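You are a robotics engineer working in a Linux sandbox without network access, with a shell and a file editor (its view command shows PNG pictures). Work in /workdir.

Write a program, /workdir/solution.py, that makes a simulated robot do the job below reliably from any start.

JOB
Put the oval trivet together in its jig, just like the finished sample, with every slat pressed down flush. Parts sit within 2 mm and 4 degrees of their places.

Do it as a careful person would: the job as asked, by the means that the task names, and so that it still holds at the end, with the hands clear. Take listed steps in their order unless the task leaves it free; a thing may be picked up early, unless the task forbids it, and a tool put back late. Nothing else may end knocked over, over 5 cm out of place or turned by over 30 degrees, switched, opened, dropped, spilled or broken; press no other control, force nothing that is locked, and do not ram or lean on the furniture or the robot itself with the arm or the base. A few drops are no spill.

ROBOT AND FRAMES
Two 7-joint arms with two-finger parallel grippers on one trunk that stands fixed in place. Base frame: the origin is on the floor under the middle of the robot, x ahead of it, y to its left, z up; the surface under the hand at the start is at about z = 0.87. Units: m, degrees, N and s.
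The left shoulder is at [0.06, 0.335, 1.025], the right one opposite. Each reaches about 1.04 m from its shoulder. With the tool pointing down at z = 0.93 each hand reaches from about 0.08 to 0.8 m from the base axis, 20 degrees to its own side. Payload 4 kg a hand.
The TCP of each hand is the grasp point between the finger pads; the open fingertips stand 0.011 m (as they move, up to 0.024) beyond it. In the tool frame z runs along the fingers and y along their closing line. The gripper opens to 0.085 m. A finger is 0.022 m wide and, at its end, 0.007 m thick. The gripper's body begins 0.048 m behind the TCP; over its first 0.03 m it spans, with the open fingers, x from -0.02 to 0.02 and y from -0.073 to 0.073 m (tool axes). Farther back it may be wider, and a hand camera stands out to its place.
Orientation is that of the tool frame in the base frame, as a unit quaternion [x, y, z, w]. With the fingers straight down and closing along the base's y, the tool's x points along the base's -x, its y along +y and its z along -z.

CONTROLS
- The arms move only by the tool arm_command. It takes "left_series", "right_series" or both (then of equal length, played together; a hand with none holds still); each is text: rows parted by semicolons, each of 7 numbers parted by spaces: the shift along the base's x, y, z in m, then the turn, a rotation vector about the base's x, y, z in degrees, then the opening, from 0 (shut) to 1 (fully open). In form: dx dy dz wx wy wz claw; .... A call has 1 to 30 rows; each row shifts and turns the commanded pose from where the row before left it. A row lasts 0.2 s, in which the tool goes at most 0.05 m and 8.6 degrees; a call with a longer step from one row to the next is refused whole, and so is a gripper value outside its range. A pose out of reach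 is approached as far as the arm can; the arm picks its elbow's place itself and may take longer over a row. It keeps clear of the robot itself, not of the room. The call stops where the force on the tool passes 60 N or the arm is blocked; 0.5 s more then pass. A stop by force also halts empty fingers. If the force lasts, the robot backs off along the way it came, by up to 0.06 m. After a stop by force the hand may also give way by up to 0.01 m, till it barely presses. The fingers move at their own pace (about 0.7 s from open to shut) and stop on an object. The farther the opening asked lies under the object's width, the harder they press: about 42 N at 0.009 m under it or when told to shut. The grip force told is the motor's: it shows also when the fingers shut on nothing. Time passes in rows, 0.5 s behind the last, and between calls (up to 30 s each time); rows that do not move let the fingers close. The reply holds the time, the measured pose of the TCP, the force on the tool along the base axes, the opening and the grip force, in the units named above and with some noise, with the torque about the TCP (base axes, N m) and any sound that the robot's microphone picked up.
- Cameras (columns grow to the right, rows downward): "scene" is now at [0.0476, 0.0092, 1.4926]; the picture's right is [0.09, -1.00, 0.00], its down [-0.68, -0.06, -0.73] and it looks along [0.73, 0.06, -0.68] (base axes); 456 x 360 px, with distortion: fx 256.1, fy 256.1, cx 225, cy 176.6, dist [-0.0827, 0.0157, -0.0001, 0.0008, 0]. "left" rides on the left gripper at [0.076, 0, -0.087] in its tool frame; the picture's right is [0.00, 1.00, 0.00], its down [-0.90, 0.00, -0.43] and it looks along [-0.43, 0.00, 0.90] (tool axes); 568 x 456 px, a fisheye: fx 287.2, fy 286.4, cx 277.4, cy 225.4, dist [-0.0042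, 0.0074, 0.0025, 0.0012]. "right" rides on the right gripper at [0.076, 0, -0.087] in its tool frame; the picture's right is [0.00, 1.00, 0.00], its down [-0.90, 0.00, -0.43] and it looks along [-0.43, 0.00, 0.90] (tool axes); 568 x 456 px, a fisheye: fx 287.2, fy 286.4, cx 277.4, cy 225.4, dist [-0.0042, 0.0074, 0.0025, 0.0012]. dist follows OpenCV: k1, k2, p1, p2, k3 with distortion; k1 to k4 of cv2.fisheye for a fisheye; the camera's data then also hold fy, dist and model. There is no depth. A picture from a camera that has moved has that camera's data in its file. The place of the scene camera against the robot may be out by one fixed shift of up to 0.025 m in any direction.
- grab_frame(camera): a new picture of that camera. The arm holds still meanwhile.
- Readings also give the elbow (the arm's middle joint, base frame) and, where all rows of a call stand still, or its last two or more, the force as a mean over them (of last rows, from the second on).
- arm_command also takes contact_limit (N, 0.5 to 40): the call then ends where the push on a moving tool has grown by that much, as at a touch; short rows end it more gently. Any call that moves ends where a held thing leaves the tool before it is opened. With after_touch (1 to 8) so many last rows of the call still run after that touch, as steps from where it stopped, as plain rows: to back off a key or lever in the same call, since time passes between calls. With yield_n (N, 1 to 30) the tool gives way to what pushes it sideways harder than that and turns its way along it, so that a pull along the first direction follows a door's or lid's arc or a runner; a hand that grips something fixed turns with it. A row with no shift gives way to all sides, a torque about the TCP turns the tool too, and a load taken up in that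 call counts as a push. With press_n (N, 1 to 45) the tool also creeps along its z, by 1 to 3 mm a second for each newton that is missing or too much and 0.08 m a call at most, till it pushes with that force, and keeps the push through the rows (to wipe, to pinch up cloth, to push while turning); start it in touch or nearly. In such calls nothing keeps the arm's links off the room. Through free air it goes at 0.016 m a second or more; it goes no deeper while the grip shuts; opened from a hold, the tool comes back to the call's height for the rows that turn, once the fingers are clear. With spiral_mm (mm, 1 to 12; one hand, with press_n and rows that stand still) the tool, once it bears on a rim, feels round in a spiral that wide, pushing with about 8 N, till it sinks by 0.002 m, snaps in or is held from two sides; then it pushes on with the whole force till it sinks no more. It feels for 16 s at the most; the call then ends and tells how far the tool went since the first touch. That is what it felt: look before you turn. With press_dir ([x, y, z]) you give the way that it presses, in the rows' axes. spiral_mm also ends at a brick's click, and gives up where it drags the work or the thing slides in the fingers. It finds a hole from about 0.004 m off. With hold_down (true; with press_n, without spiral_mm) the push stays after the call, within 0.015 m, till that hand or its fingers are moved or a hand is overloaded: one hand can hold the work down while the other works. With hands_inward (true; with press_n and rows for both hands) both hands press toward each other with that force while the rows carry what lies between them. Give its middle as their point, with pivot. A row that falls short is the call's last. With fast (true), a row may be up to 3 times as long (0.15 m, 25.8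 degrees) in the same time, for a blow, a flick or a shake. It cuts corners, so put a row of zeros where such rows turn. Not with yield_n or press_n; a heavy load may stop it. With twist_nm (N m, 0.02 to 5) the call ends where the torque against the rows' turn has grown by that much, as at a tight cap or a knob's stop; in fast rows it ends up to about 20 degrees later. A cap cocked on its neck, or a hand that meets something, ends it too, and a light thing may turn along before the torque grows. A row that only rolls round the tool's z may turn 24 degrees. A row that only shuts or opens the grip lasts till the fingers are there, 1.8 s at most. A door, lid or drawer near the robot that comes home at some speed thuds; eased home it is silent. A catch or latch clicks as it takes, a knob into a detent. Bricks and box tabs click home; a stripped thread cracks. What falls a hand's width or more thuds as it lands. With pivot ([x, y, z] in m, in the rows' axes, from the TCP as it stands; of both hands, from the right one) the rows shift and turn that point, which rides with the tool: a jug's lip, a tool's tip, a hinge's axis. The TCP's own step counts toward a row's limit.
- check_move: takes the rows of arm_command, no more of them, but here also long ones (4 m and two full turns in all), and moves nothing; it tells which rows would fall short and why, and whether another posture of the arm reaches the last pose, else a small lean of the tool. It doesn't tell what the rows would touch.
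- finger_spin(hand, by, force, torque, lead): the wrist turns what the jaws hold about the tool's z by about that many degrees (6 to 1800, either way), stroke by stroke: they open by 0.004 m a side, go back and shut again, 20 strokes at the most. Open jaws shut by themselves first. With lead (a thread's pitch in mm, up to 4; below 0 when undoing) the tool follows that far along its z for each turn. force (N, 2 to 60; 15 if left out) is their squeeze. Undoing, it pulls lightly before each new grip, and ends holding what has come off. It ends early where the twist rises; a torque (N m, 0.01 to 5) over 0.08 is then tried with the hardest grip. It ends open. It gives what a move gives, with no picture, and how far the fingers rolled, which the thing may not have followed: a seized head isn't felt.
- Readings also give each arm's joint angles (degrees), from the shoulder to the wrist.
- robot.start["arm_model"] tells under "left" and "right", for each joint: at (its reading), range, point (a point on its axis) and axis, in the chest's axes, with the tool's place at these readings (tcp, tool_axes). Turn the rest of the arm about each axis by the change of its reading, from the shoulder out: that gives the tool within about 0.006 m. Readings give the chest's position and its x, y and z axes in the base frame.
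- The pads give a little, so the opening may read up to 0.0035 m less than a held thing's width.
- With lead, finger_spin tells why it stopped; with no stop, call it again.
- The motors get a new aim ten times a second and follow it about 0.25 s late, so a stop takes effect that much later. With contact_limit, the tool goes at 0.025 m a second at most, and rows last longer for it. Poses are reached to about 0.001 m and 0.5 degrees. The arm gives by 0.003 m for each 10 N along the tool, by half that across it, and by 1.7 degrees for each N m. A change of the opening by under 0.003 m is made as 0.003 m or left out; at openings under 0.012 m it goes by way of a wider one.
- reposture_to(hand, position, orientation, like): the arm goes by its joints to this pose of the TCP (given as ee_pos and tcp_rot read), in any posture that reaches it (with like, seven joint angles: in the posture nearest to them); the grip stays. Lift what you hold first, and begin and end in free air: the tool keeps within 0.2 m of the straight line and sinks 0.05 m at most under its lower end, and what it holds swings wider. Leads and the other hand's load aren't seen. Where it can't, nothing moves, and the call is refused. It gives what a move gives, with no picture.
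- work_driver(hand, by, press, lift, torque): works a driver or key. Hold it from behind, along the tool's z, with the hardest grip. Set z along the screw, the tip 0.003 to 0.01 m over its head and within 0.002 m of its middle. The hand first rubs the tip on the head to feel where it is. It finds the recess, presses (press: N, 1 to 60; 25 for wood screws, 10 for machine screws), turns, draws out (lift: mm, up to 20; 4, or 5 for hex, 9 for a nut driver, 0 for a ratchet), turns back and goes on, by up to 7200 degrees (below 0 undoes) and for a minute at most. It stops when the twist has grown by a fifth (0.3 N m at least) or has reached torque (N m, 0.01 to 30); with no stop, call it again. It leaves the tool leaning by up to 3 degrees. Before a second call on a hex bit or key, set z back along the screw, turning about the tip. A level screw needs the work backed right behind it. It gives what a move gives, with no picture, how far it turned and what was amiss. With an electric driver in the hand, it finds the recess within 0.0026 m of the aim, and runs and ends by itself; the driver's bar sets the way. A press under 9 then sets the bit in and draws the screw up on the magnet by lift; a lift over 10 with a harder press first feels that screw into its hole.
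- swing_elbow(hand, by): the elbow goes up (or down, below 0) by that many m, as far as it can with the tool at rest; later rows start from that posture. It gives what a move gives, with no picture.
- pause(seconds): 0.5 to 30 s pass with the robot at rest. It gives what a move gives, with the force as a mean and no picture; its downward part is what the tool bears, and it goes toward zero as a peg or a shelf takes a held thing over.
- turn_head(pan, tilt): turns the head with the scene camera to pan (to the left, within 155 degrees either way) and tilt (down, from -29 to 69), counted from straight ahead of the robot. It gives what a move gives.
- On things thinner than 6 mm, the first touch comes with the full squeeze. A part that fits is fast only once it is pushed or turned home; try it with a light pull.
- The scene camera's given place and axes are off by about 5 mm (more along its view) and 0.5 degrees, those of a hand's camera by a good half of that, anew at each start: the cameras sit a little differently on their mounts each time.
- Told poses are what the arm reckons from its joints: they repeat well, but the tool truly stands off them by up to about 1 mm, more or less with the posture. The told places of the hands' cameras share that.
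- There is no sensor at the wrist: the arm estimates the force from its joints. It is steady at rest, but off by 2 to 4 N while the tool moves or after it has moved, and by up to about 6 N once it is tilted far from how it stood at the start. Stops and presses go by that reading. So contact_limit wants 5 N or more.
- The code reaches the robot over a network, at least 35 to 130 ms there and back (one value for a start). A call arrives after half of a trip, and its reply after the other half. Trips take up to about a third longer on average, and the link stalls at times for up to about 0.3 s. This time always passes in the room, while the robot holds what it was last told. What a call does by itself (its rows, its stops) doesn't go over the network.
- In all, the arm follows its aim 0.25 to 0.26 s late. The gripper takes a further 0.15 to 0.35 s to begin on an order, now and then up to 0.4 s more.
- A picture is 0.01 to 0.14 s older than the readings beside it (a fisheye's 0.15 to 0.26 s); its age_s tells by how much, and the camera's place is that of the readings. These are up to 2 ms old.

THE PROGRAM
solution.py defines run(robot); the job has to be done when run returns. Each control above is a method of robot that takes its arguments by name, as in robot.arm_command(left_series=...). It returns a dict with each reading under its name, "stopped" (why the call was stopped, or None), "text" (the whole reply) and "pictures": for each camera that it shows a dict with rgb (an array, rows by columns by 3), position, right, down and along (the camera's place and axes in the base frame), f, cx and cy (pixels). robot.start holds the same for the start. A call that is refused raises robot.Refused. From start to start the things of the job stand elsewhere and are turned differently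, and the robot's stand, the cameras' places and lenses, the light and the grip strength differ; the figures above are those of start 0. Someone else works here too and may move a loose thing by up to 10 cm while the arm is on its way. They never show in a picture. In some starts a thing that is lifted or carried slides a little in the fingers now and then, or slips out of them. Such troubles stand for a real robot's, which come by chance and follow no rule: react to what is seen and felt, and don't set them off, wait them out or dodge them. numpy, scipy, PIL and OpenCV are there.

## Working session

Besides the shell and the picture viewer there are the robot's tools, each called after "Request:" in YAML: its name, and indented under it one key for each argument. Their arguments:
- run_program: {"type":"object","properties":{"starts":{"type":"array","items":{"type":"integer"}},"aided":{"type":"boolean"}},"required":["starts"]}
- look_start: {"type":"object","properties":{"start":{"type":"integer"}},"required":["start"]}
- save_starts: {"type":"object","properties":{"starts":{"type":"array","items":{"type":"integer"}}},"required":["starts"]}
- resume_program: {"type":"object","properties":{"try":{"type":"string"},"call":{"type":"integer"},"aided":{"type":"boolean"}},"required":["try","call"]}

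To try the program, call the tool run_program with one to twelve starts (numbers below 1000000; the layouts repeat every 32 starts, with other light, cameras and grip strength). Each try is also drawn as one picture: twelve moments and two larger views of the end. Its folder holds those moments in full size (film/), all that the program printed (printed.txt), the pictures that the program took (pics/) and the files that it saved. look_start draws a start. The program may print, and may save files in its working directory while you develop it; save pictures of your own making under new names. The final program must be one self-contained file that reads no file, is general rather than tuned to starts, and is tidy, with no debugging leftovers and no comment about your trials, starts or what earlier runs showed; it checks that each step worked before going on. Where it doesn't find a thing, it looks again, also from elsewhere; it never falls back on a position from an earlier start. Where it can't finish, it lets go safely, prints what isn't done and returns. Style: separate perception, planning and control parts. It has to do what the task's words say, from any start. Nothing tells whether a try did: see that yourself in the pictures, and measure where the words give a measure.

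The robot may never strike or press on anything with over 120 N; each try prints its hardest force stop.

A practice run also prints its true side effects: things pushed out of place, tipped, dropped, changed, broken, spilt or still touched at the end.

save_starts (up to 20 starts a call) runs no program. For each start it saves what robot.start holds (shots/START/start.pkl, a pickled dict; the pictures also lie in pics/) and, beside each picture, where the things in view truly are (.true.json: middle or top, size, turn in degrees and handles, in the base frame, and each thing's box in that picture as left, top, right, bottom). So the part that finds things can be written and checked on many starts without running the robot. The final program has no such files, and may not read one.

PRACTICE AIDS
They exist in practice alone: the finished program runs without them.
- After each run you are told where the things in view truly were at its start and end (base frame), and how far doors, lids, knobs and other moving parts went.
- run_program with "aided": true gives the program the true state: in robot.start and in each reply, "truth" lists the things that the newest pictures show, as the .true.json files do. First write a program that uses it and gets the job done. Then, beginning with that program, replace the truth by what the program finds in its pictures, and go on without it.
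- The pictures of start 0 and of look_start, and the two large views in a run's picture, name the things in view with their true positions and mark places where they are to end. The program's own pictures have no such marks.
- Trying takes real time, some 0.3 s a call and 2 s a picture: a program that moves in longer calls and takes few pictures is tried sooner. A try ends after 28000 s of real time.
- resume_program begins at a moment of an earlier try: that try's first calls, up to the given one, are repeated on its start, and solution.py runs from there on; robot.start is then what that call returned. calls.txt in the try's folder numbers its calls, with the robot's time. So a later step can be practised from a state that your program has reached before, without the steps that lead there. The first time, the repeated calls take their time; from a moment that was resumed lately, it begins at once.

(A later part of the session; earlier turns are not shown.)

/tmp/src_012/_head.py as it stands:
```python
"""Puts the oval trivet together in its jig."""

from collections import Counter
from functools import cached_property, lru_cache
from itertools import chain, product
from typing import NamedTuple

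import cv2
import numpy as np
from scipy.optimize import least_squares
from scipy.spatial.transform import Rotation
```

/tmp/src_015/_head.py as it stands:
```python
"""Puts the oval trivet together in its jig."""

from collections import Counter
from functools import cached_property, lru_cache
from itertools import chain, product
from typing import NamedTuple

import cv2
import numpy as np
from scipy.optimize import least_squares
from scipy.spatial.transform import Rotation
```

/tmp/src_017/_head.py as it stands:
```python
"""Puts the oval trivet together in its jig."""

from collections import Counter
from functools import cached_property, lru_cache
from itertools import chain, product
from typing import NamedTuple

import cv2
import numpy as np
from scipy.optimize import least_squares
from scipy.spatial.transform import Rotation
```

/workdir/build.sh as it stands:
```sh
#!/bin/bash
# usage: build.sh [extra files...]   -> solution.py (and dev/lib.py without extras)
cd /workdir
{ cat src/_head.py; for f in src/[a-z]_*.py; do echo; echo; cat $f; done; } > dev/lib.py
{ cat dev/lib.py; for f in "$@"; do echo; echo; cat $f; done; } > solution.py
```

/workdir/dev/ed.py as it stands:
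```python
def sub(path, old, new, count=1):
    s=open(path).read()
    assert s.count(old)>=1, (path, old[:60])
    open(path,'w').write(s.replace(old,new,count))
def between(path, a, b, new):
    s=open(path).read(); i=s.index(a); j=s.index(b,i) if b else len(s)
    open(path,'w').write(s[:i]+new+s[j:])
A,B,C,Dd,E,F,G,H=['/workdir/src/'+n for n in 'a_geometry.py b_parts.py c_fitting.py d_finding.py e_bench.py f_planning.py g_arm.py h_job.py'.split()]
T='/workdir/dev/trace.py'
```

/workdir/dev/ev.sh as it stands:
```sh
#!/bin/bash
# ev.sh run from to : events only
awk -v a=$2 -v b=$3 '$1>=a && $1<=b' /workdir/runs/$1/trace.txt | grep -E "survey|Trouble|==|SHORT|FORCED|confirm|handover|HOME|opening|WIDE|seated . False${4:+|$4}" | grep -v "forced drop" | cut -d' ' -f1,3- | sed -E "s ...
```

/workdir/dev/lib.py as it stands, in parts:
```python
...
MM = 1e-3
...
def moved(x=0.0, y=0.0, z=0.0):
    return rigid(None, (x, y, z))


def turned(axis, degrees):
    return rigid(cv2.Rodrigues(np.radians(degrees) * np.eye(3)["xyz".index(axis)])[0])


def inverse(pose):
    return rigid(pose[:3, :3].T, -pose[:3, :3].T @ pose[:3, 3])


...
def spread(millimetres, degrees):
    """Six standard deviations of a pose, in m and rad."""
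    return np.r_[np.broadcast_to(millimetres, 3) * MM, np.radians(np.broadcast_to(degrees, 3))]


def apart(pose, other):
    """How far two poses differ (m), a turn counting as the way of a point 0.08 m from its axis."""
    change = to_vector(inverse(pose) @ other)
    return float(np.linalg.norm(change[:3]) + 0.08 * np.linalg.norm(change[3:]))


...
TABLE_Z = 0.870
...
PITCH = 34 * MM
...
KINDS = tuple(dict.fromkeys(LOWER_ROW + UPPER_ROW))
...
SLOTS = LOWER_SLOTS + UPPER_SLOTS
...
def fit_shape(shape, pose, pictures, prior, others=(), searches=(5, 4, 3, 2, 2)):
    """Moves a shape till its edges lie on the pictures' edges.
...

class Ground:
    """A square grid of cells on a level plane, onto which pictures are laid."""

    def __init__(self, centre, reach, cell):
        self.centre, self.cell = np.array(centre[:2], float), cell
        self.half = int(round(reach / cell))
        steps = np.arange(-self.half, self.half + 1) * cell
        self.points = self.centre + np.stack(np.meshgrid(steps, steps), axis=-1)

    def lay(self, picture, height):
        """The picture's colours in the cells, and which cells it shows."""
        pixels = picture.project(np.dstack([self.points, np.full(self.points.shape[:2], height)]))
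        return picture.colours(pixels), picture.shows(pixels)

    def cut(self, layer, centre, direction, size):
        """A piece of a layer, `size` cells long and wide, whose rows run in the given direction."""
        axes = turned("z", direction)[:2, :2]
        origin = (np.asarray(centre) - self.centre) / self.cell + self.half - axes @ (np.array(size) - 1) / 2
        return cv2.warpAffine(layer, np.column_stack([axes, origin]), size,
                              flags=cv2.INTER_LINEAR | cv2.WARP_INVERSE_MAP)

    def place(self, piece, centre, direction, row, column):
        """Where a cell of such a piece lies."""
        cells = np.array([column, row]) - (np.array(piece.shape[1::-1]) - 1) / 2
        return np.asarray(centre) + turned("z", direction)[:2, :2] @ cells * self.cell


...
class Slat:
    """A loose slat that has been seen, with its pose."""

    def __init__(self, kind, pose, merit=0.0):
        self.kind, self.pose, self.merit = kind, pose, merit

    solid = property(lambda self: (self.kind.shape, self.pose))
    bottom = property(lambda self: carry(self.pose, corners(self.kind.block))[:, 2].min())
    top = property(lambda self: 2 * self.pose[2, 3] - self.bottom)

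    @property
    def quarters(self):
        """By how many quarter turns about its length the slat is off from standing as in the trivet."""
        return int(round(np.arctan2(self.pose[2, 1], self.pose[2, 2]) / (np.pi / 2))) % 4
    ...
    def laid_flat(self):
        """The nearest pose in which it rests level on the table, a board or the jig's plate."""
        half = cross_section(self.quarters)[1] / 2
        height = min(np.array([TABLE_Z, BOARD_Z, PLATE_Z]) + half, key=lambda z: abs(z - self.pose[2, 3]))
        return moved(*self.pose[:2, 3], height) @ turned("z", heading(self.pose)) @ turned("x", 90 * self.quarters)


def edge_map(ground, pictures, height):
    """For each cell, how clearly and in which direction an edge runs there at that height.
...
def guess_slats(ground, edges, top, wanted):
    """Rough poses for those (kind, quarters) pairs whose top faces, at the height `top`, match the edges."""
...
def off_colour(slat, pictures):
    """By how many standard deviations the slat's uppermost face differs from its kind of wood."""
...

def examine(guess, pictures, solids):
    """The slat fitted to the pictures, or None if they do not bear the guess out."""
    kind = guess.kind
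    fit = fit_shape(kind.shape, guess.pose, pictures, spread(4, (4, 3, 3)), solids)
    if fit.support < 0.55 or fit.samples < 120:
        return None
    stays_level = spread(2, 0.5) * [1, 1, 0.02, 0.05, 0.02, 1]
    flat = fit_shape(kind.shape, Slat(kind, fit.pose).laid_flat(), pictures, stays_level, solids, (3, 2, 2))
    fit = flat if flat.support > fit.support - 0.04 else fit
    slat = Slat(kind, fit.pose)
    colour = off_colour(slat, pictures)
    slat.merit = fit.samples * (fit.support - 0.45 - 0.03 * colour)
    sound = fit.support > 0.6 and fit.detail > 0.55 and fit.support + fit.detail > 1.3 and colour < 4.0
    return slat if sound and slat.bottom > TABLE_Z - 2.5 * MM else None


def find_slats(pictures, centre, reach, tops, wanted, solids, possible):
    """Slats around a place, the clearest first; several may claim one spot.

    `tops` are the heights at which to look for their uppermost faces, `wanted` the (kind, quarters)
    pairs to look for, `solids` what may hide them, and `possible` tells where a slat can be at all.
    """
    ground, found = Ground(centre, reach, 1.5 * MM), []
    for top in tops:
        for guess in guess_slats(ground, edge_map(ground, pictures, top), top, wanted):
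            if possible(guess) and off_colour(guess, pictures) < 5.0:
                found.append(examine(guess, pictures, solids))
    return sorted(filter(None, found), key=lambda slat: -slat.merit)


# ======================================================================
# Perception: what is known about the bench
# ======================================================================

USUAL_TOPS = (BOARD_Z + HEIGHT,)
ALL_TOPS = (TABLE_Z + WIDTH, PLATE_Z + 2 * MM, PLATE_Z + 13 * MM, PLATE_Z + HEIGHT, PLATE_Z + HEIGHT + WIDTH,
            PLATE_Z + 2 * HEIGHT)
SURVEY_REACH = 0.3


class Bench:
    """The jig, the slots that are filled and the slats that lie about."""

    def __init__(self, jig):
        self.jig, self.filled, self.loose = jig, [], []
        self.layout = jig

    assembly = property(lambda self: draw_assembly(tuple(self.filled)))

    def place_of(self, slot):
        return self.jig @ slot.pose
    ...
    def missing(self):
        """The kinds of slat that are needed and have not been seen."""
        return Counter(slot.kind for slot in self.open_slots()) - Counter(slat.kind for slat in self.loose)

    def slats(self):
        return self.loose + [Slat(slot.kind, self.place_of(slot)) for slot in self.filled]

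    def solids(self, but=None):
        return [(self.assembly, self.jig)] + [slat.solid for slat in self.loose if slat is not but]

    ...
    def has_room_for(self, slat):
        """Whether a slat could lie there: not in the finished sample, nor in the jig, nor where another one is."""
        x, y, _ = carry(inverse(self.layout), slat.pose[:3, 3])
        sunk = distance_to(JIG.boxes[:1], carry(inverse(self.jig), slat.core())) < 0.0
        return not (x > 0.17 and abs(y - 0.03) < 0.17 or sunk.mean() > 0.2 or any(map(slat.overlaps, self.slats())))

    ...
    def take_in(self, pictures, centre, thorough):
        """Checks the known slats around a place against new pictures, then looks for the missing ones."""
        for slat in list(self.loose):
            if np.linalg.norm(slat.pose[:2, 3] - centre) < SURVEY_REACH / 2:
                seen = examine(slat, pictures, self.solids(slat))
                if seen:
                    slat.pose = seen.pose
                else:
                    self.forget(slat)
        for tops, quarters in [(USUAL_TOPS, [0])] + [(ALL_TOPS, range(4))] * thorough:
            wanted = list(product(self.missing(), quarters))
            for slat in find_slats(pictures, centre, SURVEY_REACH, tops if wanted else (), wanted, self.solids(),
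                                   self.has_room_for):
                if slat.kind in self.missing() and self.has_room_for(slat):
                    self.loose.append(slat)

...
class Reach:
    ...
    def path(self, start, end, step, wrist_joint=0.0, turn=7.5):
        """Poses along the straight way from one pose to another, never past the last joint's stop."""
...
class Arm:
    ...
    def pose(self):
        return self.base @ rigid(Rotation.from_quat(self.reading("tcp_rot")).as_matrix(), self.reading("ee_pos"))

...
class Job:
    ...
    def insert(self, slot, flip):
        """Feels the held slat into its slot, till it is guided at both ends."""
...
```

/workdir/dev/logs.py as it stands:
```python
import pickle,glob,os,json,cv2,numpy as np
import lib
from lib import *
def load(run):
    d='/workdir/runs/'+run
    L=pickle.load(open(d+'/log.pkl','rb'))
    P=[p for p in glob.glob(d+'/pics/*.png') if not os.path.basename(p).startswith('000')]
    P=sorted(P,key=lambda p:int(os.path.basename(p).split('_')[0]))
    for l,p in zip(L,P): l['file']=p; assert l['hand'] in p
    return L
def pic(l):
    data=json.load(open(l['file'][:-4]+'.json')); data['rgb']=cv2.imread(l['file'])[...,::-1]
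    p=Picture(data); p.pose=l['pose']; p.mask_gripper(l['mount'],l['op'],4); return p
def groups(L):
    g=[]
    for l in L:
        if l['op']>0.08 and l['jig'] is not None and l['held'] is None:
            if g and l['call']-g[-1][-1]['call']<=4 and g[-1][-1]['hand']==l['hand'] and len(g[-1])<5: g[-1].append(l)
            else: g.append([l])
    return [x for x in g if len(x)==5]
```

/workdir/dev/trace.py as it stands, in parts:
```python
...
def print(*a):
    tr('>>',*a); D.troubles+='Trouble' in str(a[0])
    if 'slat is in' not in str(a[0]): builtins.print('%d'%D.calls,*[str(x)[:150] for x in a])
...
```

```bash
cd /workdir; cat dev/t20.py; ls runs | tr '\n' ' '; nproc; cp -r src /tmp/src_021; dev/ev.sh 020_start6 0 2000 | head -90
```

```text
from logs import *
import sys
from multiprocessing import Pool
def job(run):
    out=[]
    L=load(run)
    for g in groups(L):
        c=np.mean([l['pose'][:2,3] for l in g],axis=0); jig=g[0]['jig']
        if np.linalg.norm(c-jig[:2,3])>0.09 or not g[0]['filled']: continue
        P=[pic(l) for l in g]; b=Bench(jig); f=[SLOTS[i] for i in g[0]['filled']]
        s=''
        for i,slot in enumerate(SLOTS):
            if slot.kind.upper and len(f)<5: continue
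            b.filled=f+[slot]*(slot not in f)
            rest = draw_assembly(tuple(o for o in b.filled if o is not slot)); place=b.place_of(slot)
            fit = fit_shape(slot.kind.shape, place, P, spread(2, 1), [(rest, b.jig)])
            s+=' %s%d:%.2f/%.2f%s'%('+' if slot in f else '-',i,fit.support,fit.detail,'' if b.shows_seated(slot,P)==(slot in f) else '!!')
        out.append('%s %d%s'%(run[4:],g[0]['call'],s))
    return out[:3]+out[3:][-1:]
if __name__=='__main__':
    for o in Pool(4).map(job,['017_start%d'%k for k in (0,6,8,11,3,12)]): print('\n'.join(o))
002_start1 003_start0 004_start0 005_start0 006_start0 007_start0 008_start0 009_start0 010_start0 010_start10 010_start12 010_start6 011_start1 011_start11 011_start14 011_start15 011_start2 011_start3 011_start4 011_start7 011_start8 011_start9 012_start0 012_start12 012_start3 012_start4 012_start6 012_start9 013_start3 014_start3 015_start1 015_start12 015_start3 015_start4 015_start7 015_start9 016_start3 017_start0 017_start1 017_start10 017_start11 017_start12 017_start2 017_start3 017_start6 017_start8 017_start9 018_start2 019_start13 019_start14 019_start15 019_start36 019_start40 019_start44 019_start5 019_start6 019_start7 020_start1 020_start10 020_start13 020_start14 020_start2 020_start5 020_start6 020_start7 021_start13 2
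81 survey [609.6 430.3] new ['long maple [695 457 891] h90 q0', 'long maple [615 405 891] h90 q0', 'purpleheart [563 405 891] h90 q0', 'short maple [752 419 891] h87 q0'] miss
93 survey [610.1 -229.7] new ['long walnut [615 -78 891] h0 q0', 'cherry [615 -331 891] h0 q0', 'padauk [615 -204 891] h0 q0', 'cherry [615 -162 891] h0 q0', 'long walnut [615
107 survey [609.9 100.3] new [] missing ['short maple']
118 survey [409.8 250.2] new ['short maple [473 482 892] h49 q0'] 
118 == short maple left t 17 l 25 r 0 op 26 c 0.6 from [472.6 481.9 891.7] to 0
123 confirm True (0.83 0.70 129) [0.2 -0.1 -0.1 -0 0.1 -0.1] true-est [0.1 -0 -0.6]
154 == long maple left t 17 l 25 r 0 op 26 c 0.2 from [614.6 405.1 891] to 1
162 confirm True (0.86 0.69 166) [-0.4 0.1 0.2 0.1 0 0.1] true-est [0.3 -0.5 -0.2]
167 FORCED DROP carry 3 11
182 survey [643.3 99.8] new ['long maple [614 266 899] h86 q0'] 
182 == long maple left t 17 l 25 r 0 op 26 c 0.1 from [614 266.4 898.9] to 1
185 confirm True (0.71 0.82 175) [-0.1 0.1 -0.3 0.2 0 0.1] true-est [-0.3 -4.4 2.8]
190 opening 0.0152
190 !! long maple slat is not between the fingers.
198 == long maple right t 17 l 25 r 0 op 26 c 0.1 from [449.3 100.7 882] to 1
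206 confirm True (0.73 0.76 188) [-0.2 -1.5 0.3 -0 0.1 0.6] true-est [0.5 -0.2 -0.3]
212 !! jig is not where it was.
233 == long maple right t 17 l 25 r 0 op 26 c 0.1 from [450.4 100.7 882] to 1
239 confirm True (0.81 0.79 190) [0.3 0.4 0.2 -0 0.1 -0.2] true-est [-0 -0 -0.2]
246 FORCED DROP carry 2 8
263 survey [637.7 101.5] new ['long maple [672 451 896] h89 q0'] 
263 == long maple left t 17 l 15 r 18 op 26 c 2.8 from [672.3 451.3 896.2] to 1
267 confirm True (0.73 0.53 213) [2.2 1.5 -0.9 0.1 0.3 0] true-est [1.5 -2 -4.3]
271 FORCED DROP rise 2 8
285 survey [670.1 453.5] True gone ['long maple', 'purpleheart', 'short maple'] new ['short maple [726 416 891] h86 q0', 'purpleheart [539 405 891] h89 q0', 'long maple [589 1
285 == long maple right t 17 l 25 r 0 op 26 c 0.1 from [588.6 99.5 898.3] to 3
290 confirm True (0.69 0.81 192) [2.8 0.7 1.5 0.3 -0.1 -0.1] true-est [-0.2 5.7 5.5]
294 SHORT [587.1 112.2 923] [-1.5 3.9 -0.9 -0.3 -0.1 0] slack 87 [29.5, 47.8, -2.8, 61.6, -21.3, 57.7, 69.3]
294 !! right arm fell short of its pose.
308 survey [588.6 99.5] new ['long maple [603 102 897] h94 q0'] 
308 == long maple right t -17 l 35 r 0 op 32 c 1.3 from [603 101.9 896.7] to 1
314 confirm True (0.71 0.85 198) [-0.1 0.1 -0 0.2 0.1 -0] true-est [-0.3 5 4.3]
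317 opening 0.024
317 !! long maple slat is not between the fingers.
335 survey [602.8 101.8] new [] missing ['long maple']
346 survey [609.9 100.3] new [] missing ['long maple']
357 survey [409.8 250.2] new [] missing ['long maple']
371 survey [410 -49.8] new ['long maple [307 -76 882] h159 q0'] 
371 == long maple left t 17 l 15 r 0 op 26 c 0.9 from [307 -75.8 882] to 1
375 confirm True (0.85 0.84 186) [-0.6 0.9 0.5 -0.1 -0.2 0] true-est [0.5 -0.7 -0.5]
404 == purpleheart left t 17 l 25 r 0 op 26 c 0.2 from [538.9 405.2 891] to 2
409 confirm True (0.73 0.76 172) [-0.4 -0.4 0.1 -0 0 0] true-est [0.2 -0.7 -0.2]
414 FORCED DROP carry 6 11
429 survey [604.6 99.9] new ['purpleheart [599 132 909] h92 q0'] 
429 == purpleheart left t -17 l 25 r 0 op 26 c 0.5 from [599.1 132.4 908.5] to 2
433 confirm True (0.81 0.73 208) [-0.5 -0.8 -0.2 0 -0.1 -0] true-est [0 0.8 -1.4]
462 == short maple left t 17 l 25 r 0 op 26 c 0.3 from [726.4 416.2 891] to 4
470 confirm True (0.81 0.71 134) [-0.3 0.2 0.1 -0 0.1 -0] true-est [0.2 -0.8 -0.1]
497 == long maple left t -17 l 15 r 12 op 38 c 6 from [681 454 889.8] to [449.9 100.2 876]
500 confirm True (0.84 0.85 309) [-0.3 0.1 0.5 -0.1 -0.3 -0.1] true-est [-0.5 -1.3 0.2]
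504 handover ('0.7', ([380, 100, 950, -23.4, 33.4, -106.1]), 'right', '-51')
505 FORCED DROP carry 6 19
521 survey [531 286.8] new ['long maple [566 439 882] h98 q0'] 
521 == long maple left t 17 l 15 r 0 op 26 c 0.7 from [565.5 438.9 882] to 3
526 confirm True (0.66 0.77 186) [-0.6 -0.9 0.1 -0.2 -0 0.1] true-est [0.5 6.5 6.9]
528 !! left in row 4 (left hand): CONTACT
542 survey [565.5 438.9] new ['long maple [570 438 882] h94 q0'] 
542 == long maple left t -17 l 35 r 0 op 26 c 1.5 from [569.7 438.3 882] to 3
547 confirm True (0.72 0.81 185) [-0.3 -0.4 0.2 -0.1 -0.1 -0.1] true-est [0.3 6.1 5.8]
549 !! left in row 4 (left hand): CONTACT
560 survey [569.7 438.3] new ['long maple [564 438 888] h93 q1'] 
560 == long maple left t -51 l 25 r 6 op 38 c 6.1 from [564.2 438.1 888.4] to [449.9 100.2 876]
565 confirm True (0.87 0.78 166) [-0.2 -0.2 -0.3 0 0 0.1] true-est [0.1 -0 1.2]
571 handover ('1.3', ([430, -100, 950, 23.4, -33.4, -106.1]), 'right', '-17')
590 == long maple right t 17 l 15 r 0 op 26 c 0.6 from [450.2 100.6 882] to 3
593 confirm True (0.79 0.77 208) [0.1 0.1 0.5 0.1 0.1 0.2] true-est [-0.7 0.1 -0.5]
600 FORCED DROP carry 3 6
619 survey [569.7 97.9] new [] missing ['long maple']
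630 survey [609.9 100.3] new ['long maple [577 99 908] h92 q0'] 
630 == long maple right t -17 l 15 r -18 op 26 c 3.9 from [577.4 98.7 907.6] to 3
635 confirm True (0.61 0.66 318) [-0.7 -0.2 -0.2 -0.1 0.3 -0.5] true-est [0.1 3.6 -0.5]
638 opening 0
638 !! long maple slat is not between the fingers.
655 survey [580.2 97.8] new [] missing ['long maple']
667 survey [609.9 100.3] new [] missing ['long maple']
681 survey [410 -49.8] new ['long maple [569 99 891] h92 q2'] 
681 == long maple left t -51 l 25 r -6 op 19 c 8.6 from [568.8 99 890.9] to [449.9 100.2 882]
687 confirm False (0.85 0.38 88) [-4 -0 -0 -0 -0 -0.4] true-est [-1.2 6.7 -13.5]
687 !! long maple slat is not where it was.
699 survey [568.8 99] new [] missing ['long maple']
710 survey [609.9 100.3] new [] missing ['long maple']
724 survey [410 -49.8] new [] missing ['long maple']
738 survey [409.8 250.2] new ['long maple [573 98 907] h92 q1'] 
738 == long maple left t -85 l 45 r -6 op 31 c 8.3 from [572.6 97.8 907.2] to [449.9 100.2 876]
743 confirm True (0.77 0.72 164) [0.3 0 1.5 -0 0.1 -0.1] true-est [-0.2 -2.6 -1]
748 opening 0
748 !! long maple slat is not between the fingers.
765 survey [575.7 98.2] new ['long maple [575 98 905] h92 q1'] 
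765 == DRAG long maple left [-1.9 60 0] 4.9
785 survey [573.3 158.4] new ['long maple [575 98 905] h92 q1'] 
```

```bash
cd /workdir; ./build.sh; cd dev; cat > /tmp/q.py <<'E'
import sys; sys.path.insert(0,'/workdir/dev')
from logs import *
L=load('020_start6'); G=groups(L)
for g in G:
    if g[-1]['call'] in (182,521,630):
        print([l['call'] for l in g],[len(l['truth'] or []) for l in g])
        for t in g[0]['truth']:
            if 'long maple' in t['name']: print(t)
E
python3 /tmp/q.py
```

```text
[174, 176, 178, 180, 182] [16, 16, 16, 16, 16]
{'name': 'long maple trivet slat', 'centre': [0.618, 0.266, 0.902], 'size': [0.244, 0.012, 0.024], 'yaw': -94.0, 'tilt': 90, 'foot_top_z': [0.885, 0.92]}
{'name': 'long maple trivet slat', 'centre': [0.695, 0.457, 0.891], 'size': [0.244, 0.012, 0.024], 'yaw': 90.0, 'tilt': 0, 'foot_top_z': [0.879, 0.903]}
[513, 515, 517, 519, 521] [16, 16, 16, 16, 16]
{'name': 'long maple trivet slat', 'centre': [0.638, 0.101, 0.902], 'size': [0.244, 0.012, 0.024], 'yaw': -88.0, 'tilt': 0, 'foot_top_z': [0.89, 0.914]}
{'name': 'long maple trivet slat', 'centre': [0.56, 0.438, 0.889], 'size': [0.244, 0.012, 0.024], 'yaw': 98.0, 'tilt': 109, 'foot_top_z': [0.879, 0.898]}
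[622, 624, 626, 628, 630] [16, 16, 16, 16, 16]
{'name': 'long maple trivet slat', 'centre': [0.638, 0.101, 0.902], 'size': [0.244, 0.012, 0.024], 'yaw': -88.0, 'tilt': 0, 'foot_top_z': [0.89, 0.914]}
{'name': 'long maple trivet slat', 'centre': [0.574, 0.098, 0.907], 'size': [0.244, 0.012, 0.024], 'yaw': 92.0, 'tilt': 39, 'foot_top_z': [0.893, 0.922]}
```

```bash
cd /workdir/dev; cat > cases.py <<'E'
from logs import *
def cases():
    out=[]; seen=set()
    for run in sorted(os.listdir('/workdir/runs')):
        if run[:3] not in ('017','019','020') and run<'022': continue
        try: L=load(run)
        except Exception as e: continue
        for g in groups(L)[2:]:
            if not g[0]['truth']: continue
            c=np.mean([l['pose'][:2,3] for l in g],axis=0)
            T={tuple(t['centre']):t for l in g for t in l['truth'] or [] if 'slat' in t['name']}.values()
            b=Bench(g[0]['jig']); b.layout=[l['jig'] for l in L if l['jig'] is not None][0]
            b.filled=[SLOTS[i] for i in g[0]['filled']]; b.loose=[Slat([k for k in KINDS if k.name==n][0],p) for n,p in g[0]['loose']]
            known=[s.pose[:3,3] for s in b.slats()]
            for t in T:
                p=np.array(t['centre'])
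                if min(np.linalg.norm(p-k) for k in known)>0.008 and np.linalg.norm(p[:2]-c)<0.2 and 'sample' not in t['name']:
                    key=(run,tuple((p*500).round()),t['tilt']//5)
                    if key in seen: continue
                    if not any(t['name'].startswith(k.name) for k in b.missing()): continue
                    seen.add(key); out.append((run,g,b,c,t))
    return out
if __name__=='__main__':
    C=cases(); pickle.dump([(r,g,b.jig,b.layout,[SLOTS.index(s) for s in b.filled],[(s.kind.name,s.pose) for s in b.loose],c,t) for r,g,b,c,t in C],open('/tmp/cases.pkl','wb'))
    print(len(C)); print(' '.join('%s:%d'%(t['name'][:6],t['tilt']) for r,g,b,c,t in C))
E
python3 cases.py
```

```text
148
short :90 long m:4 long m:90 short :90 short :90 short :0 long w:90 short :12 long m:110 long m:108 short :0 long m:111 padauk:0 long w:0 long w:90 long w:1 short :0 short :0 long w:113 short :0 short :0 padauk:13 padauk:11 padauk:11 padauk:9 padauk:8 padauk:8 padauk:7 padauk:15 padauk:8 padauk:8 padauk:20 padauk:14 padauk:13 purple:0 padauk:0 long w:2 cherry:116 cherry:78 cherry:90 cherry:90 long m:0 cherry:0 purple:1 short :90 short :90 short :90 short :180 cherry:0 long m:76 long m:90 purple:0 purple:2 cherry:180 cherry:180 cherry:90 cherry:90 cherry:90 long m:0 long m:19 long w:91 cherry:0 short :0 short :91 short :180 long w:90 long w:91 long w:90 padauk:0 padauk:12 short :10 padauk:7 padauk:25 padauk:18 long w:36 padauk:22 long w:36 padauk:5 long w:10 long w:26 padauk:7 padauk:32 padauk:39 short :9 long w:23 long w:37 padauk:40 long w:22 long w:37 short :11 long w:11 padauk:48 long w:42 long m:121 long m:90 long m:0 short :90 short :90 short :90 short :90 padauk:90 short :38 padauk:123 padauk:107 padauk:90 short :118 purple:90 purple:90 long m:0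 long m:90 short :90 long m:6 cherry:4 short :0 short :0 short :0 purple:0 purple:0 purple:89 long m:90 long m:90 long m:65 long m:90 long m:0 purple:3 long m:109 long m:106 long m:39 long m:47 long m:61 long m:0 padauk:112 short :63 long w:0 cherry:128 cherry:90 padauk:0 padauk:90 cherry:107 short :0 long m:14 padauk:180 long w:0 long w:0 cherry:90 cherry:90 cherry:0 padauk:90
```

```bash
cd /workdir/dev; cat > bench.py <<'E'
from logs import *
import sys,time
from multiprocessing import Pool
cv2.setNumThreads(1)
C=pickle.load(open('/tmp/cases.pkl','rb'))
K={k.name:k for k in KINDS}
def setup(i):
    r,g,jig,layout,filled,loose,c,t=C[i]
    b=Bench(jig); b.layout=layout; b.filled=[SLOTS[j] for j in filled]; b.loose=[Slat(K[n],p) for n,p in loose]
    return r,[pic(l) for l in g],b,c,t
def tilt(s): return np.degrees(np.arccos(np.clip(s.pose[2,2],-1,1)))
def err(s,t):
    d=(np.array(t['centre'])-s.pose[:3,3])*1000
    return np.linalg.norm(d),tilt(s)-t['tilt']
def job(i):
    r,P,b,c,t=setup(i); t0=time.time()
    c=np.array(t['centre'][:2])+np.random.default_rng(i).uniform(-.04,.04,2)
    b.take_in(P,c,True)
    S=[s for s in b.loose if t['name'].startswith(s.kind.name) and err(s,t)[0]<40]
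    s=min(S,key=lambda s:err(s,t)[0]) if S else None
    e=err(s,t) if s else (99,0)
    return i,r,C[i][1][-1]['call'],t['name'][:12],t['tilt'],round(t['centre'][2]*1000),e,time.time()-t0
if __name__=='__main__':
    I=[int(a) for a in sys.argv[1:]] or range(len(C))
    R=Pool(2).map(job,I,1)
    bad=[r for r in R if r[6][0]>2.5 or abs(r[6][1])>10]
    for r in bad: print(*r[:6],'%.1f %.0f'%r[6])
    print('ok',len(R)-len(bad),'of',len(R),'notfound',sum(r[6][0]==99 for r in R),'time %.1f'%np.mean([r[7] for r in R]))
E
python3 - <<'E'
import sys; sys.path.insert(0,'/workdir/dev')
from ed import *
between(E,"        for tops, quarters in [(USUAL_TOPS","    def confirm",'''        tops, quarters = (ALL_TOPS, range(4)) if thorough else (USUAL_TOPS, [0])
        wanted = list(product(self.missing(), quarters))
        for slat in find_slats(pictures, centre, SURVEY_REACH, tops if wanted else (), wanted, self.solids(),
                               self.has_room_for):
            if slat.kind in self.missing() and self.has_room_for(slat):
                self.loose.append(slat)

''')
E
cd ..; ./build.sh; cd dev; export OMP_NUM_THREADS=1; time python3 bench.py
```

```text
Still running in the background as job /tmp/bash_jobs.1000/a442489d8858 (pid 7110).
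```

```bash
cat /tmp/bash_jobs.1000/a442489d8858/stdout /tmp/bash_jobs.1000/a442489d8858/stderr
```

```text
28 017_start6 651 padauk trive 15 914 99.0 0
31 017_start6 840 padauk trive 20 907 99.0 0
38 017_start8 649 cherry trive 78 906 99.0 0
59 020_start10 258 long maple t 19 907 33.8 -2
69 020_start13 317 padauk trive 12 932 99.0 0
72 020_start13 503 padauk trive 25 906 99.0 0
73 020_start13 692 padauk trive 18 915 99.0 0
74 020_start13 692 long walnut  36 924 99.0 0
75 020_start13 801 padauk trive 22 913 99.0 0
76 020_start13 801 long walnut  36 927 99.0 0
77 020_start13 895 padauk trive 5 939 99.0 0
78 020_start13 949 long walnut  10 911 99.0 0
79 020_start13 949 long walnut  26 942 99.0 0
80 020_start13 1006 padauk trive 7 931 99.0 0
81 020_start13 1049 padauk trive 32 911 99.0 0
82 020_start13 1161 padauk trive 39 908 99.0 0
85 020_start13 1172 long walnut  37 930 99.0 0
86 020_start13 1285 padauk trive 40 912 99.0 0
87 020_start13 1296 long walnut  22 912 99.0 0
88 020_start13 1296 long walnut  37 929 99.0 0
89 020_start13 1401 short maple  11 907 99.0 0
91 020_start13 1401 padauk trive 48 905 99.0 0
92 020_start13 1401 long walnut  42 929 99.0 0
101 020_start14 948 short walnut 38 893 99.0 0
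102 020_start14 1005 padauk trive 123 890 99.0 0
105 020_start14 1265 short walnut 118 890 0.9 -30
113 020_start2 774 short walnut 0 882 99.0 0
127 020_start6 619 long maple t 39 907 99.0 0
128 020_start6 655 long maple t 47 905 99.0 0
131 020_start6 902 padauk trive 112 889 99.0 0
132 020_start6 924 short walnut 63 890 99.0 0
134 020_start6 1171 cherry trive 128 897 99.0 0
ok 116 of 148 notfound 30 time 18.5

real	22m51.696s
user	44m54.187s
sys	0m24.532s
```

```bash
cd /workdir/dev; cat > /tmp/b2.py <<'E'
import sys; sys.path.insert(0,'/workdir/dev')
from bench import *
def job2(i):
    r,P,b,c,t=setup(i); kind=[k for k in KINDS if t['name'].startswith(k.name)][0]
    c=np.array(t['centre'][:2])+np.random.default_rng(i).uniform(-.04,.04,2)
    out='%d %s tilt %d z %s c %s'%(i,kind.name,t['tilt'],t['foot_top_z'],t['centre'])
    for sg in (1,-1):
        pose=moved(*t['centre'])@turned('z',t['yaw'])@turned('x',sg*t['tilt'])
        f=fit_shape(kind.shape,pose,P,spread(4,(4,3,3)),b.solids())
        out+='\n   true%+d: %.2f %.2f %d col %.1f room %s'%(sg,f.support,f.detail,f.samples,off_colour(Slat(kind,f.pose),P),b.has_room_for(Slat(kind,f.pose)))
    ground=Ground(c,SURVEY_REACH,1.5*MM); G=[]
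    for top in ALL_TOPS:
        G+=guess_slats(ground,edge_map(ground,P,top),top,list(product([kind],range(4))))
    G.sort(key=lambda g:-g.merit)
    G=[g for g in G if b.has_room_for(g) and off_colour(g,P)<5]
    out+='\n   %d guesses: '%len(G)
    for n,g in enumerate(G):
        d=(g.pose[:3,3]-t['centre'])@turned('z',t['yaw'])[:3,:3]*1000
        if abs(d[1])<15 and abs(d[0])<40: out+=' #%d q%d %s;'%(n,g.quarters,d.round().astype(int))
    return out
if __name__=='__main__':
    for o in Pool(2).map(job2,[38,59,101,102,105,113,127,128,131,132,134],1): print(o)
E
OMP_NUM_THREADS=1 python3 /tmp/b2.py
```

```text
38 cherry tilt 78 z [0.879, 0.933] c [0.506, -0.172, 0.906]
   true+1: 0.31 0.17 605 col 2.6 room False
   true-1: 0.42 0.30 637 col 2.3 room False
   95 guesses:  #35 q3 [-2  1 14]; #43 q2 [-1 -6 -4]; #60 q0 [-1  8  8]; #63 q0 [  3   6 -15]; #64 q0 [ 5 -6 -4]; #75 q2 [ 34   6 -15]; #80 q0 [-4  8 20]; #86 q1 [-1  1 14]; #90 q2 [22  7  8];
59 long maple tilt 19 z [0.89, 0.924] c [0.679, 0.136, 0.907]
   true+1: 0.53 0.50 1259 col 3.3 room True
   true-1: 0.87 0.85 1608 col 1.6 room True
   118 guesses:  #7 q0 [34  5 -5]; #83 q0 [ 19  12 -37];
101 short walnut tilt 38 z [0.879, 0.907] c [0.66, -0.292, 0.893]
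   true+1: 0.66 0.60 400 col 2.4 room True
   true-1: 0.92 0.81 618 col 1.0 room True
   233 guesses:  #18 q0 [-4 -5 33]; #33 q2 [  0  -4 -13]; #50 q2 [  0  -4 -13]; #59 q0 [  2   3 -13]; #61 q2 [-4 -5 33]; #89 q0 [  0  -9 -13]; #91 q3 [-3  1 39]; #120 q0 [-36   7  33]; #140 q1 [-4  0 39]; #146 q2 [-23  14  21]; #160 q0 [-37  13 -23]; #169 q1 [-2 -7 15]; #172 q1 [  2   0 -17]; #180 q2 [-36   7  33]; #199 q2 [-11  -3 -23]; #206 q3 [-1 -9 15]; #218 q3 [  2   6 -17]; #221 q1 [-3 -4 27];
102 padauk tilt 123 z [0.879, 0.902] c [0.666, -0.266, 0.89]
   true+1: 0.82 0.88 1117 col 5.8 room True
   true-1: 0.54 0.36 986 col 4.5 room True
   17 guesses:  #0 q3 [ 1  2 -4]; #1 q3 [ 0 -5  7]; #2 q3 [ 0 -5  7]; #3 q1 [ 1  2 -4]; #4 q2 [0 1 1]; #5 q1 [ 1  1 -4]; #6 q3 [ 1  2 -4]; #7 q2 [  1   4 -10]; #8 q0 [0 1 1]; #9 q1 [ 0 -5  7]; #10 q1 [ 0 -5  7]; #11 q0 [  5 -12 -20]; #14 q2 [  5 -12 -20]; #15 q2 [  2 -10 -10];
105 short walnut tilt 118 z [0.879, 0.901] c [0.586, -0.316, 0.89]
   true+1: 0.58 0.42 483 col 0.9 room True
   true-1: 0.92 0.86 569 col 0.4 room True
   229 guesses:  #3 q1 [ 1  0 -4]; #14 q3 [ 1  0 -4]; #71 q1 [  1  -6 -14]; #170 q1 [ 2  3 18]; #216 q3 [ -1  -6 -14]; #222 q3 [ 2  3 18];
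113 short walnut tilt 0 z [0.87, 0.894] c [0.667, -0.05, 0.882]
   true+1: 0.75 0.64 424 col 2.9 room True
   true-1: 0.75 0.64 424 col 2.9 room True
   174 guesses:  #12 q0 [-6 -4 32]; #19 q0 [  0 -10 -12]; #20 q0 [  0 -10 -12]; #25 q2 [ 2 -1 -2]; #34 q0 [  0 -11  -2]; #36 q1 [ 2 -5  4]; #41 q3 [-1 -5 15]; #49 q1 [-3  4 26]; #52 q1 [ 0 -4 -6]; #53 q1 [ 0 -4 -6]; #55 q1 [-1 -5 15]; #63 q2 [-6 -4 32]; #66 q3 [ 1 -4  4]; #68 q1 [-1 -5 15]; #77 q3 [2 7 4]; #82 q3 [-2 -5 15]; #112 q3 [-4  4 26]; #129 q2 [ 26 -11  -2]; #140 q2 [ 23 -12   9]; #150 q3 [-30  13  38]; #154 q2 [-26   0   9]; #168 q1 [-16  13  38];
127 long maple tilt 39 z [0.893, 0.922] c [0.574, 0.098, 0.907]
   true+1: 0.82 0.88 1735 col 1.5 room True
   true-1: 0.46 0.38 1718 col 1.7 room True
   166 guesses:  #0 q1 [1 0 1]; #1 q1 [1 0 1]; #4 q3 [  1 -12   1]; #9 q3 [1 0 1]; #10 q3 [1 0 1]; #11 q2 [  7   6 -16]; #15 q1 [ -1   0 -10]; #70 q0 [  3   6 -16]; #83 q2 [ -3   8 -37]; #102 q3 [-19   0 -10]; #161 q0 [ -3   8 -37];
128 long maple tilt 47 z [0.891, 0.919] c [0.574, 0.098, 0.905]
   true+1: 0.89 0.85 1658 col 1.7 room True
   true-1: 0.44 0.35 1736 col 3.0 room True
   139 guesses:  #1 q1 [ 1 -1  3]; #4 q1 [ 0 -1  3]; #8 q3 [ 1 -5  3]; #11 q3 [ 0 -5  3]; #71 q2 [-34  -7  -3]; #72 q2 [27 14 21]; #87 q2 [ 0 -7 -3]; #96 q2 [ 1 15 21]; #115 q2 [-10   2 -35]; #127 q0 [ 0 14 21];
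131 padauk tilt 112 z [0.879, 0.899] c [0.618, -0.224, 0.889]
   true+1: 0.85 0.87 960 col 4.4 room True
   true-1: 0.51 0.29 1048 col 4.5 room True
   18 guesses:  #0 q1 [ 1  1 -3]; #1 q1 [ 1  1 -3]; #2 q1 [ 1  1 -3]; #3 q3 [ 0  1 -3]; #4 q3 [ 0  1 -3]; #5 q1 [ 0 -2  8]; #6 q1 [  1   4 -13]; #7 q3 [  0   4 -13]; #8 q3 [ 0  1 -3]; #9 q1 [-11  -8  31]; #10 q0 [ 1 -8 -9]; #11 q2 [-20 -14  25]; #12 q3 [ 1 -2  8]; #13 q0 [18 -3 25]; #14 q0 [18 -3 25]; #15 q2 [ 2  1 -9]; #16 q0 [  0  -4 -19]; #17 q2 [-20  -4 -19];
132 short walnut tilt 63 z [0.879, 0.901] c [0.616, -0.251, 0.89]
   true+1: 0.95 0.94 611 col 0.5 room True
   true-1: 0.51 0.31 479 col 0.1 room True
   252 guesses:  #0 q1 [ 0  0 -4]; #2 q3 [1 4 7]; #3 q2 [  0   6 -10]; #11 q1 [  0   5 -14]; #12 q1 [  0   5 -14]; #15 q1 [ 1 13 -4]; #16 q3 [ 1  0 -4]; #48 q1 [1 4 7]; #57 q0 [ 4 -7 36]; #79 q3 [  0   5 -14]; #80 q3 [  0   5 -14]; #134 q3 [ 1 13 -4]; #180 q1 [ 1 -6 18]; #191 q1 [-14  -6  18]; #196 q3 [-32  -1  30];
134 cherry tilt 128 z [0.885, 0.909] c [0.619, -0.202, 0.897]
   true+1: 0.50 0.34 995 col 0.2 room True
   true-1: 0.84 0.79 969 col 1.0 room True
   139 guesses:  #23 q1 [  2   2 -11]; #31 q2 [  1  -9 -17]; #49 q0 [-2 10 17]; #71 q3 [-2  3 23]; #76 q2 [ 13 -14 -27]; #85 q0 [ 10  -9 -17]; #87 q3 [ 0 11  0]; #95 q3 [-10 -10  35]; #107 q3 [-3 -3 11]; #108 q1 [ 7  3 23]; #111 q3 [ -9   5 -21]; #112 q0 [-17   5 -27]; #127 q3 [-10   2 -11]; #128 q2 [ -8   4 -27];
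```

```bash
cd /workdir/dev; python3 - <<'E'
import sys; sys.path.insert(0,'/workdir/dev')
from ed import *
sub(Dd,'''    """A loose slat that has been seen, with its pose."""

    def __init__(self, kind, pose, merit=0.0):
        self.kind, self.pose, self.merit = kind, pose, merit
''','''    """A slat with its pose, with how well the pictures match it and whether that is good enough."""

    def __init__(self, kind, pose, merit=0.0):
        self.kind, self.pose, self.merit, self.sound = kind, pose, merit, False
''')
between(Dd,"def examine(",None,'''def examine(guess, pictures, solids):
    """The guess fitted to the pictures."""
    kind = guess.kind
    fit = fit_shape(kind.shape, guess.pose, pictures, spread(4, (6, 3, 3)), solids)
    if fit.support > 0.55:
        stays_level = spread(2, 0.5) * [1, 1, 0.02, 0.05, 0.02, 1]
        flat = fit_shape(kind.shape, Slat(kind, fit.pose).laid_flat(), pictures, stays_level, solids, (3, 2, 2))
        fit = flat if flat.support > fit.support - 0.04 else fit
    slat = Slat(kind, fit.pose)
    colour = min(off_colour(slat, pictures), 10.0)
    slat.merit = fit.samples * (fit.support - 0.45 - 0.03 * colour) if fit.samples > 120 else -np.inf
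    slat.sound = (fit.samples > 120 and fit.support > 0.6 and fit.detail > 0.55 and slat.bottom > TABLE_Z - 2.5 * MM
                  and fit.support + fit.detail > 1.3 + 0.1 * max(colour - 3.0, 0.0))
    return slat


def variants(slat):
    """The slat rolled, pitched or moved on by one notch, as it may lie when it has fallen onto something."""
    upright = turned("x", 90 * slat.quarters)
    changes = [change for sign in (-1, 1) for change in
               (turned("x", sign * 30), turned("x", sign * 60), turned("y", sign * 12), moved(x=sign * PITCH))]
    return [Slat(slat.kind, slat.pose @ inverse(upright) @ change @ upright) for change in changes]


def best_leads(slats, known, count):
    """The best of the slats that differ from each other and from the known ones."""
    leads = []
    for slat in sorted(slats, key=lambda slat: -slat.merit):
        if len(leads) < count and all(apart(slat.pose, other.pose) > 4 * MM for other in known + leads):
            leads.append(slat)
    return leads


def find_slats(pictures, centre, kinds, thorough, solids, possible):
    """Slats of the given kinds around a place, the clearest first; several may claim one spot.

    A quick search finds only what stands upright on a board. `solids` is what may hide a slat, and
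    `possible` tells where one can be at all.
    """
    def examined(guesses):
        likely = (guess for guess in guesses if possible(guess) and off_colour(guess, pictures) < 6.0)
        return [slat for slat in (examine(guess, pictures, solids) for guess in likely) if possible(slat)]

    ground, tried = Ground(centre, SURVEY_REACH, 1.5 * MM), []
    wanted = list(product(kinds, range(4) if thorough else [0]))
    for top in ALL_TOPS if thorough else USUAL_TOPS:
        tried += examined(guess_slats(ground, edge_map(ground, pictures, top), top, wanted))
    for kind in kinds if thorough else ():
        followed = []
        for _ in range(3):
            leads = best_leads([slat for slat in tried if slat.kind is kind], followed, 3)
            tried += examined(chain(*map(variants, leads)))
            followed += leads
    return sorted((slat for slat in tried if slat.sound), key=lambda slat: -slat.merit)
''')
s=open(E).read(); i=s.index('USUAL_TOPS = '); j=s.index('\n\nclass Bench'); consts=s[i:j]
open(E,'w').write(s[:i]+s[j+2:])
sub(Dd,'class Ground:',consts+'\n\nclass Ground:')
sub(E,'''                if seen:
''','''                if seen.sound:
''')
between(E,"        tops, quarters = (ALL","    def confirm",'''        if kinds := list(self.missing()):
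            for slat in find_slats(pictures, centre, kinds, thorough, self.solids(), self.has_room_for):
                if slat.kind in self.missing() and self.has_room_for(slat):
                    self.loose.append(slat)

''')
E
cd ..; ./build.sh; cd dev; export OMP_NUM_THREADS=1; time python3 bench.py 28 31 38 59 69 72 77 80 101 102 105 113 127 128 131 132 134 
```

```text
38 017_start8 649 cherry trive 78 906 99.0 0
77 020_start13 895 padauk trive 5 939 99.0 0
101 020_start14 948 short walnut 38 893 99.0 0
113 020_start2 774 short walnut 0 882 2.6 8
ok 13 of 17 notfound 3 time 23.0
real	3m31.870s
user	6m27.715s
sys	0m2.224s
```

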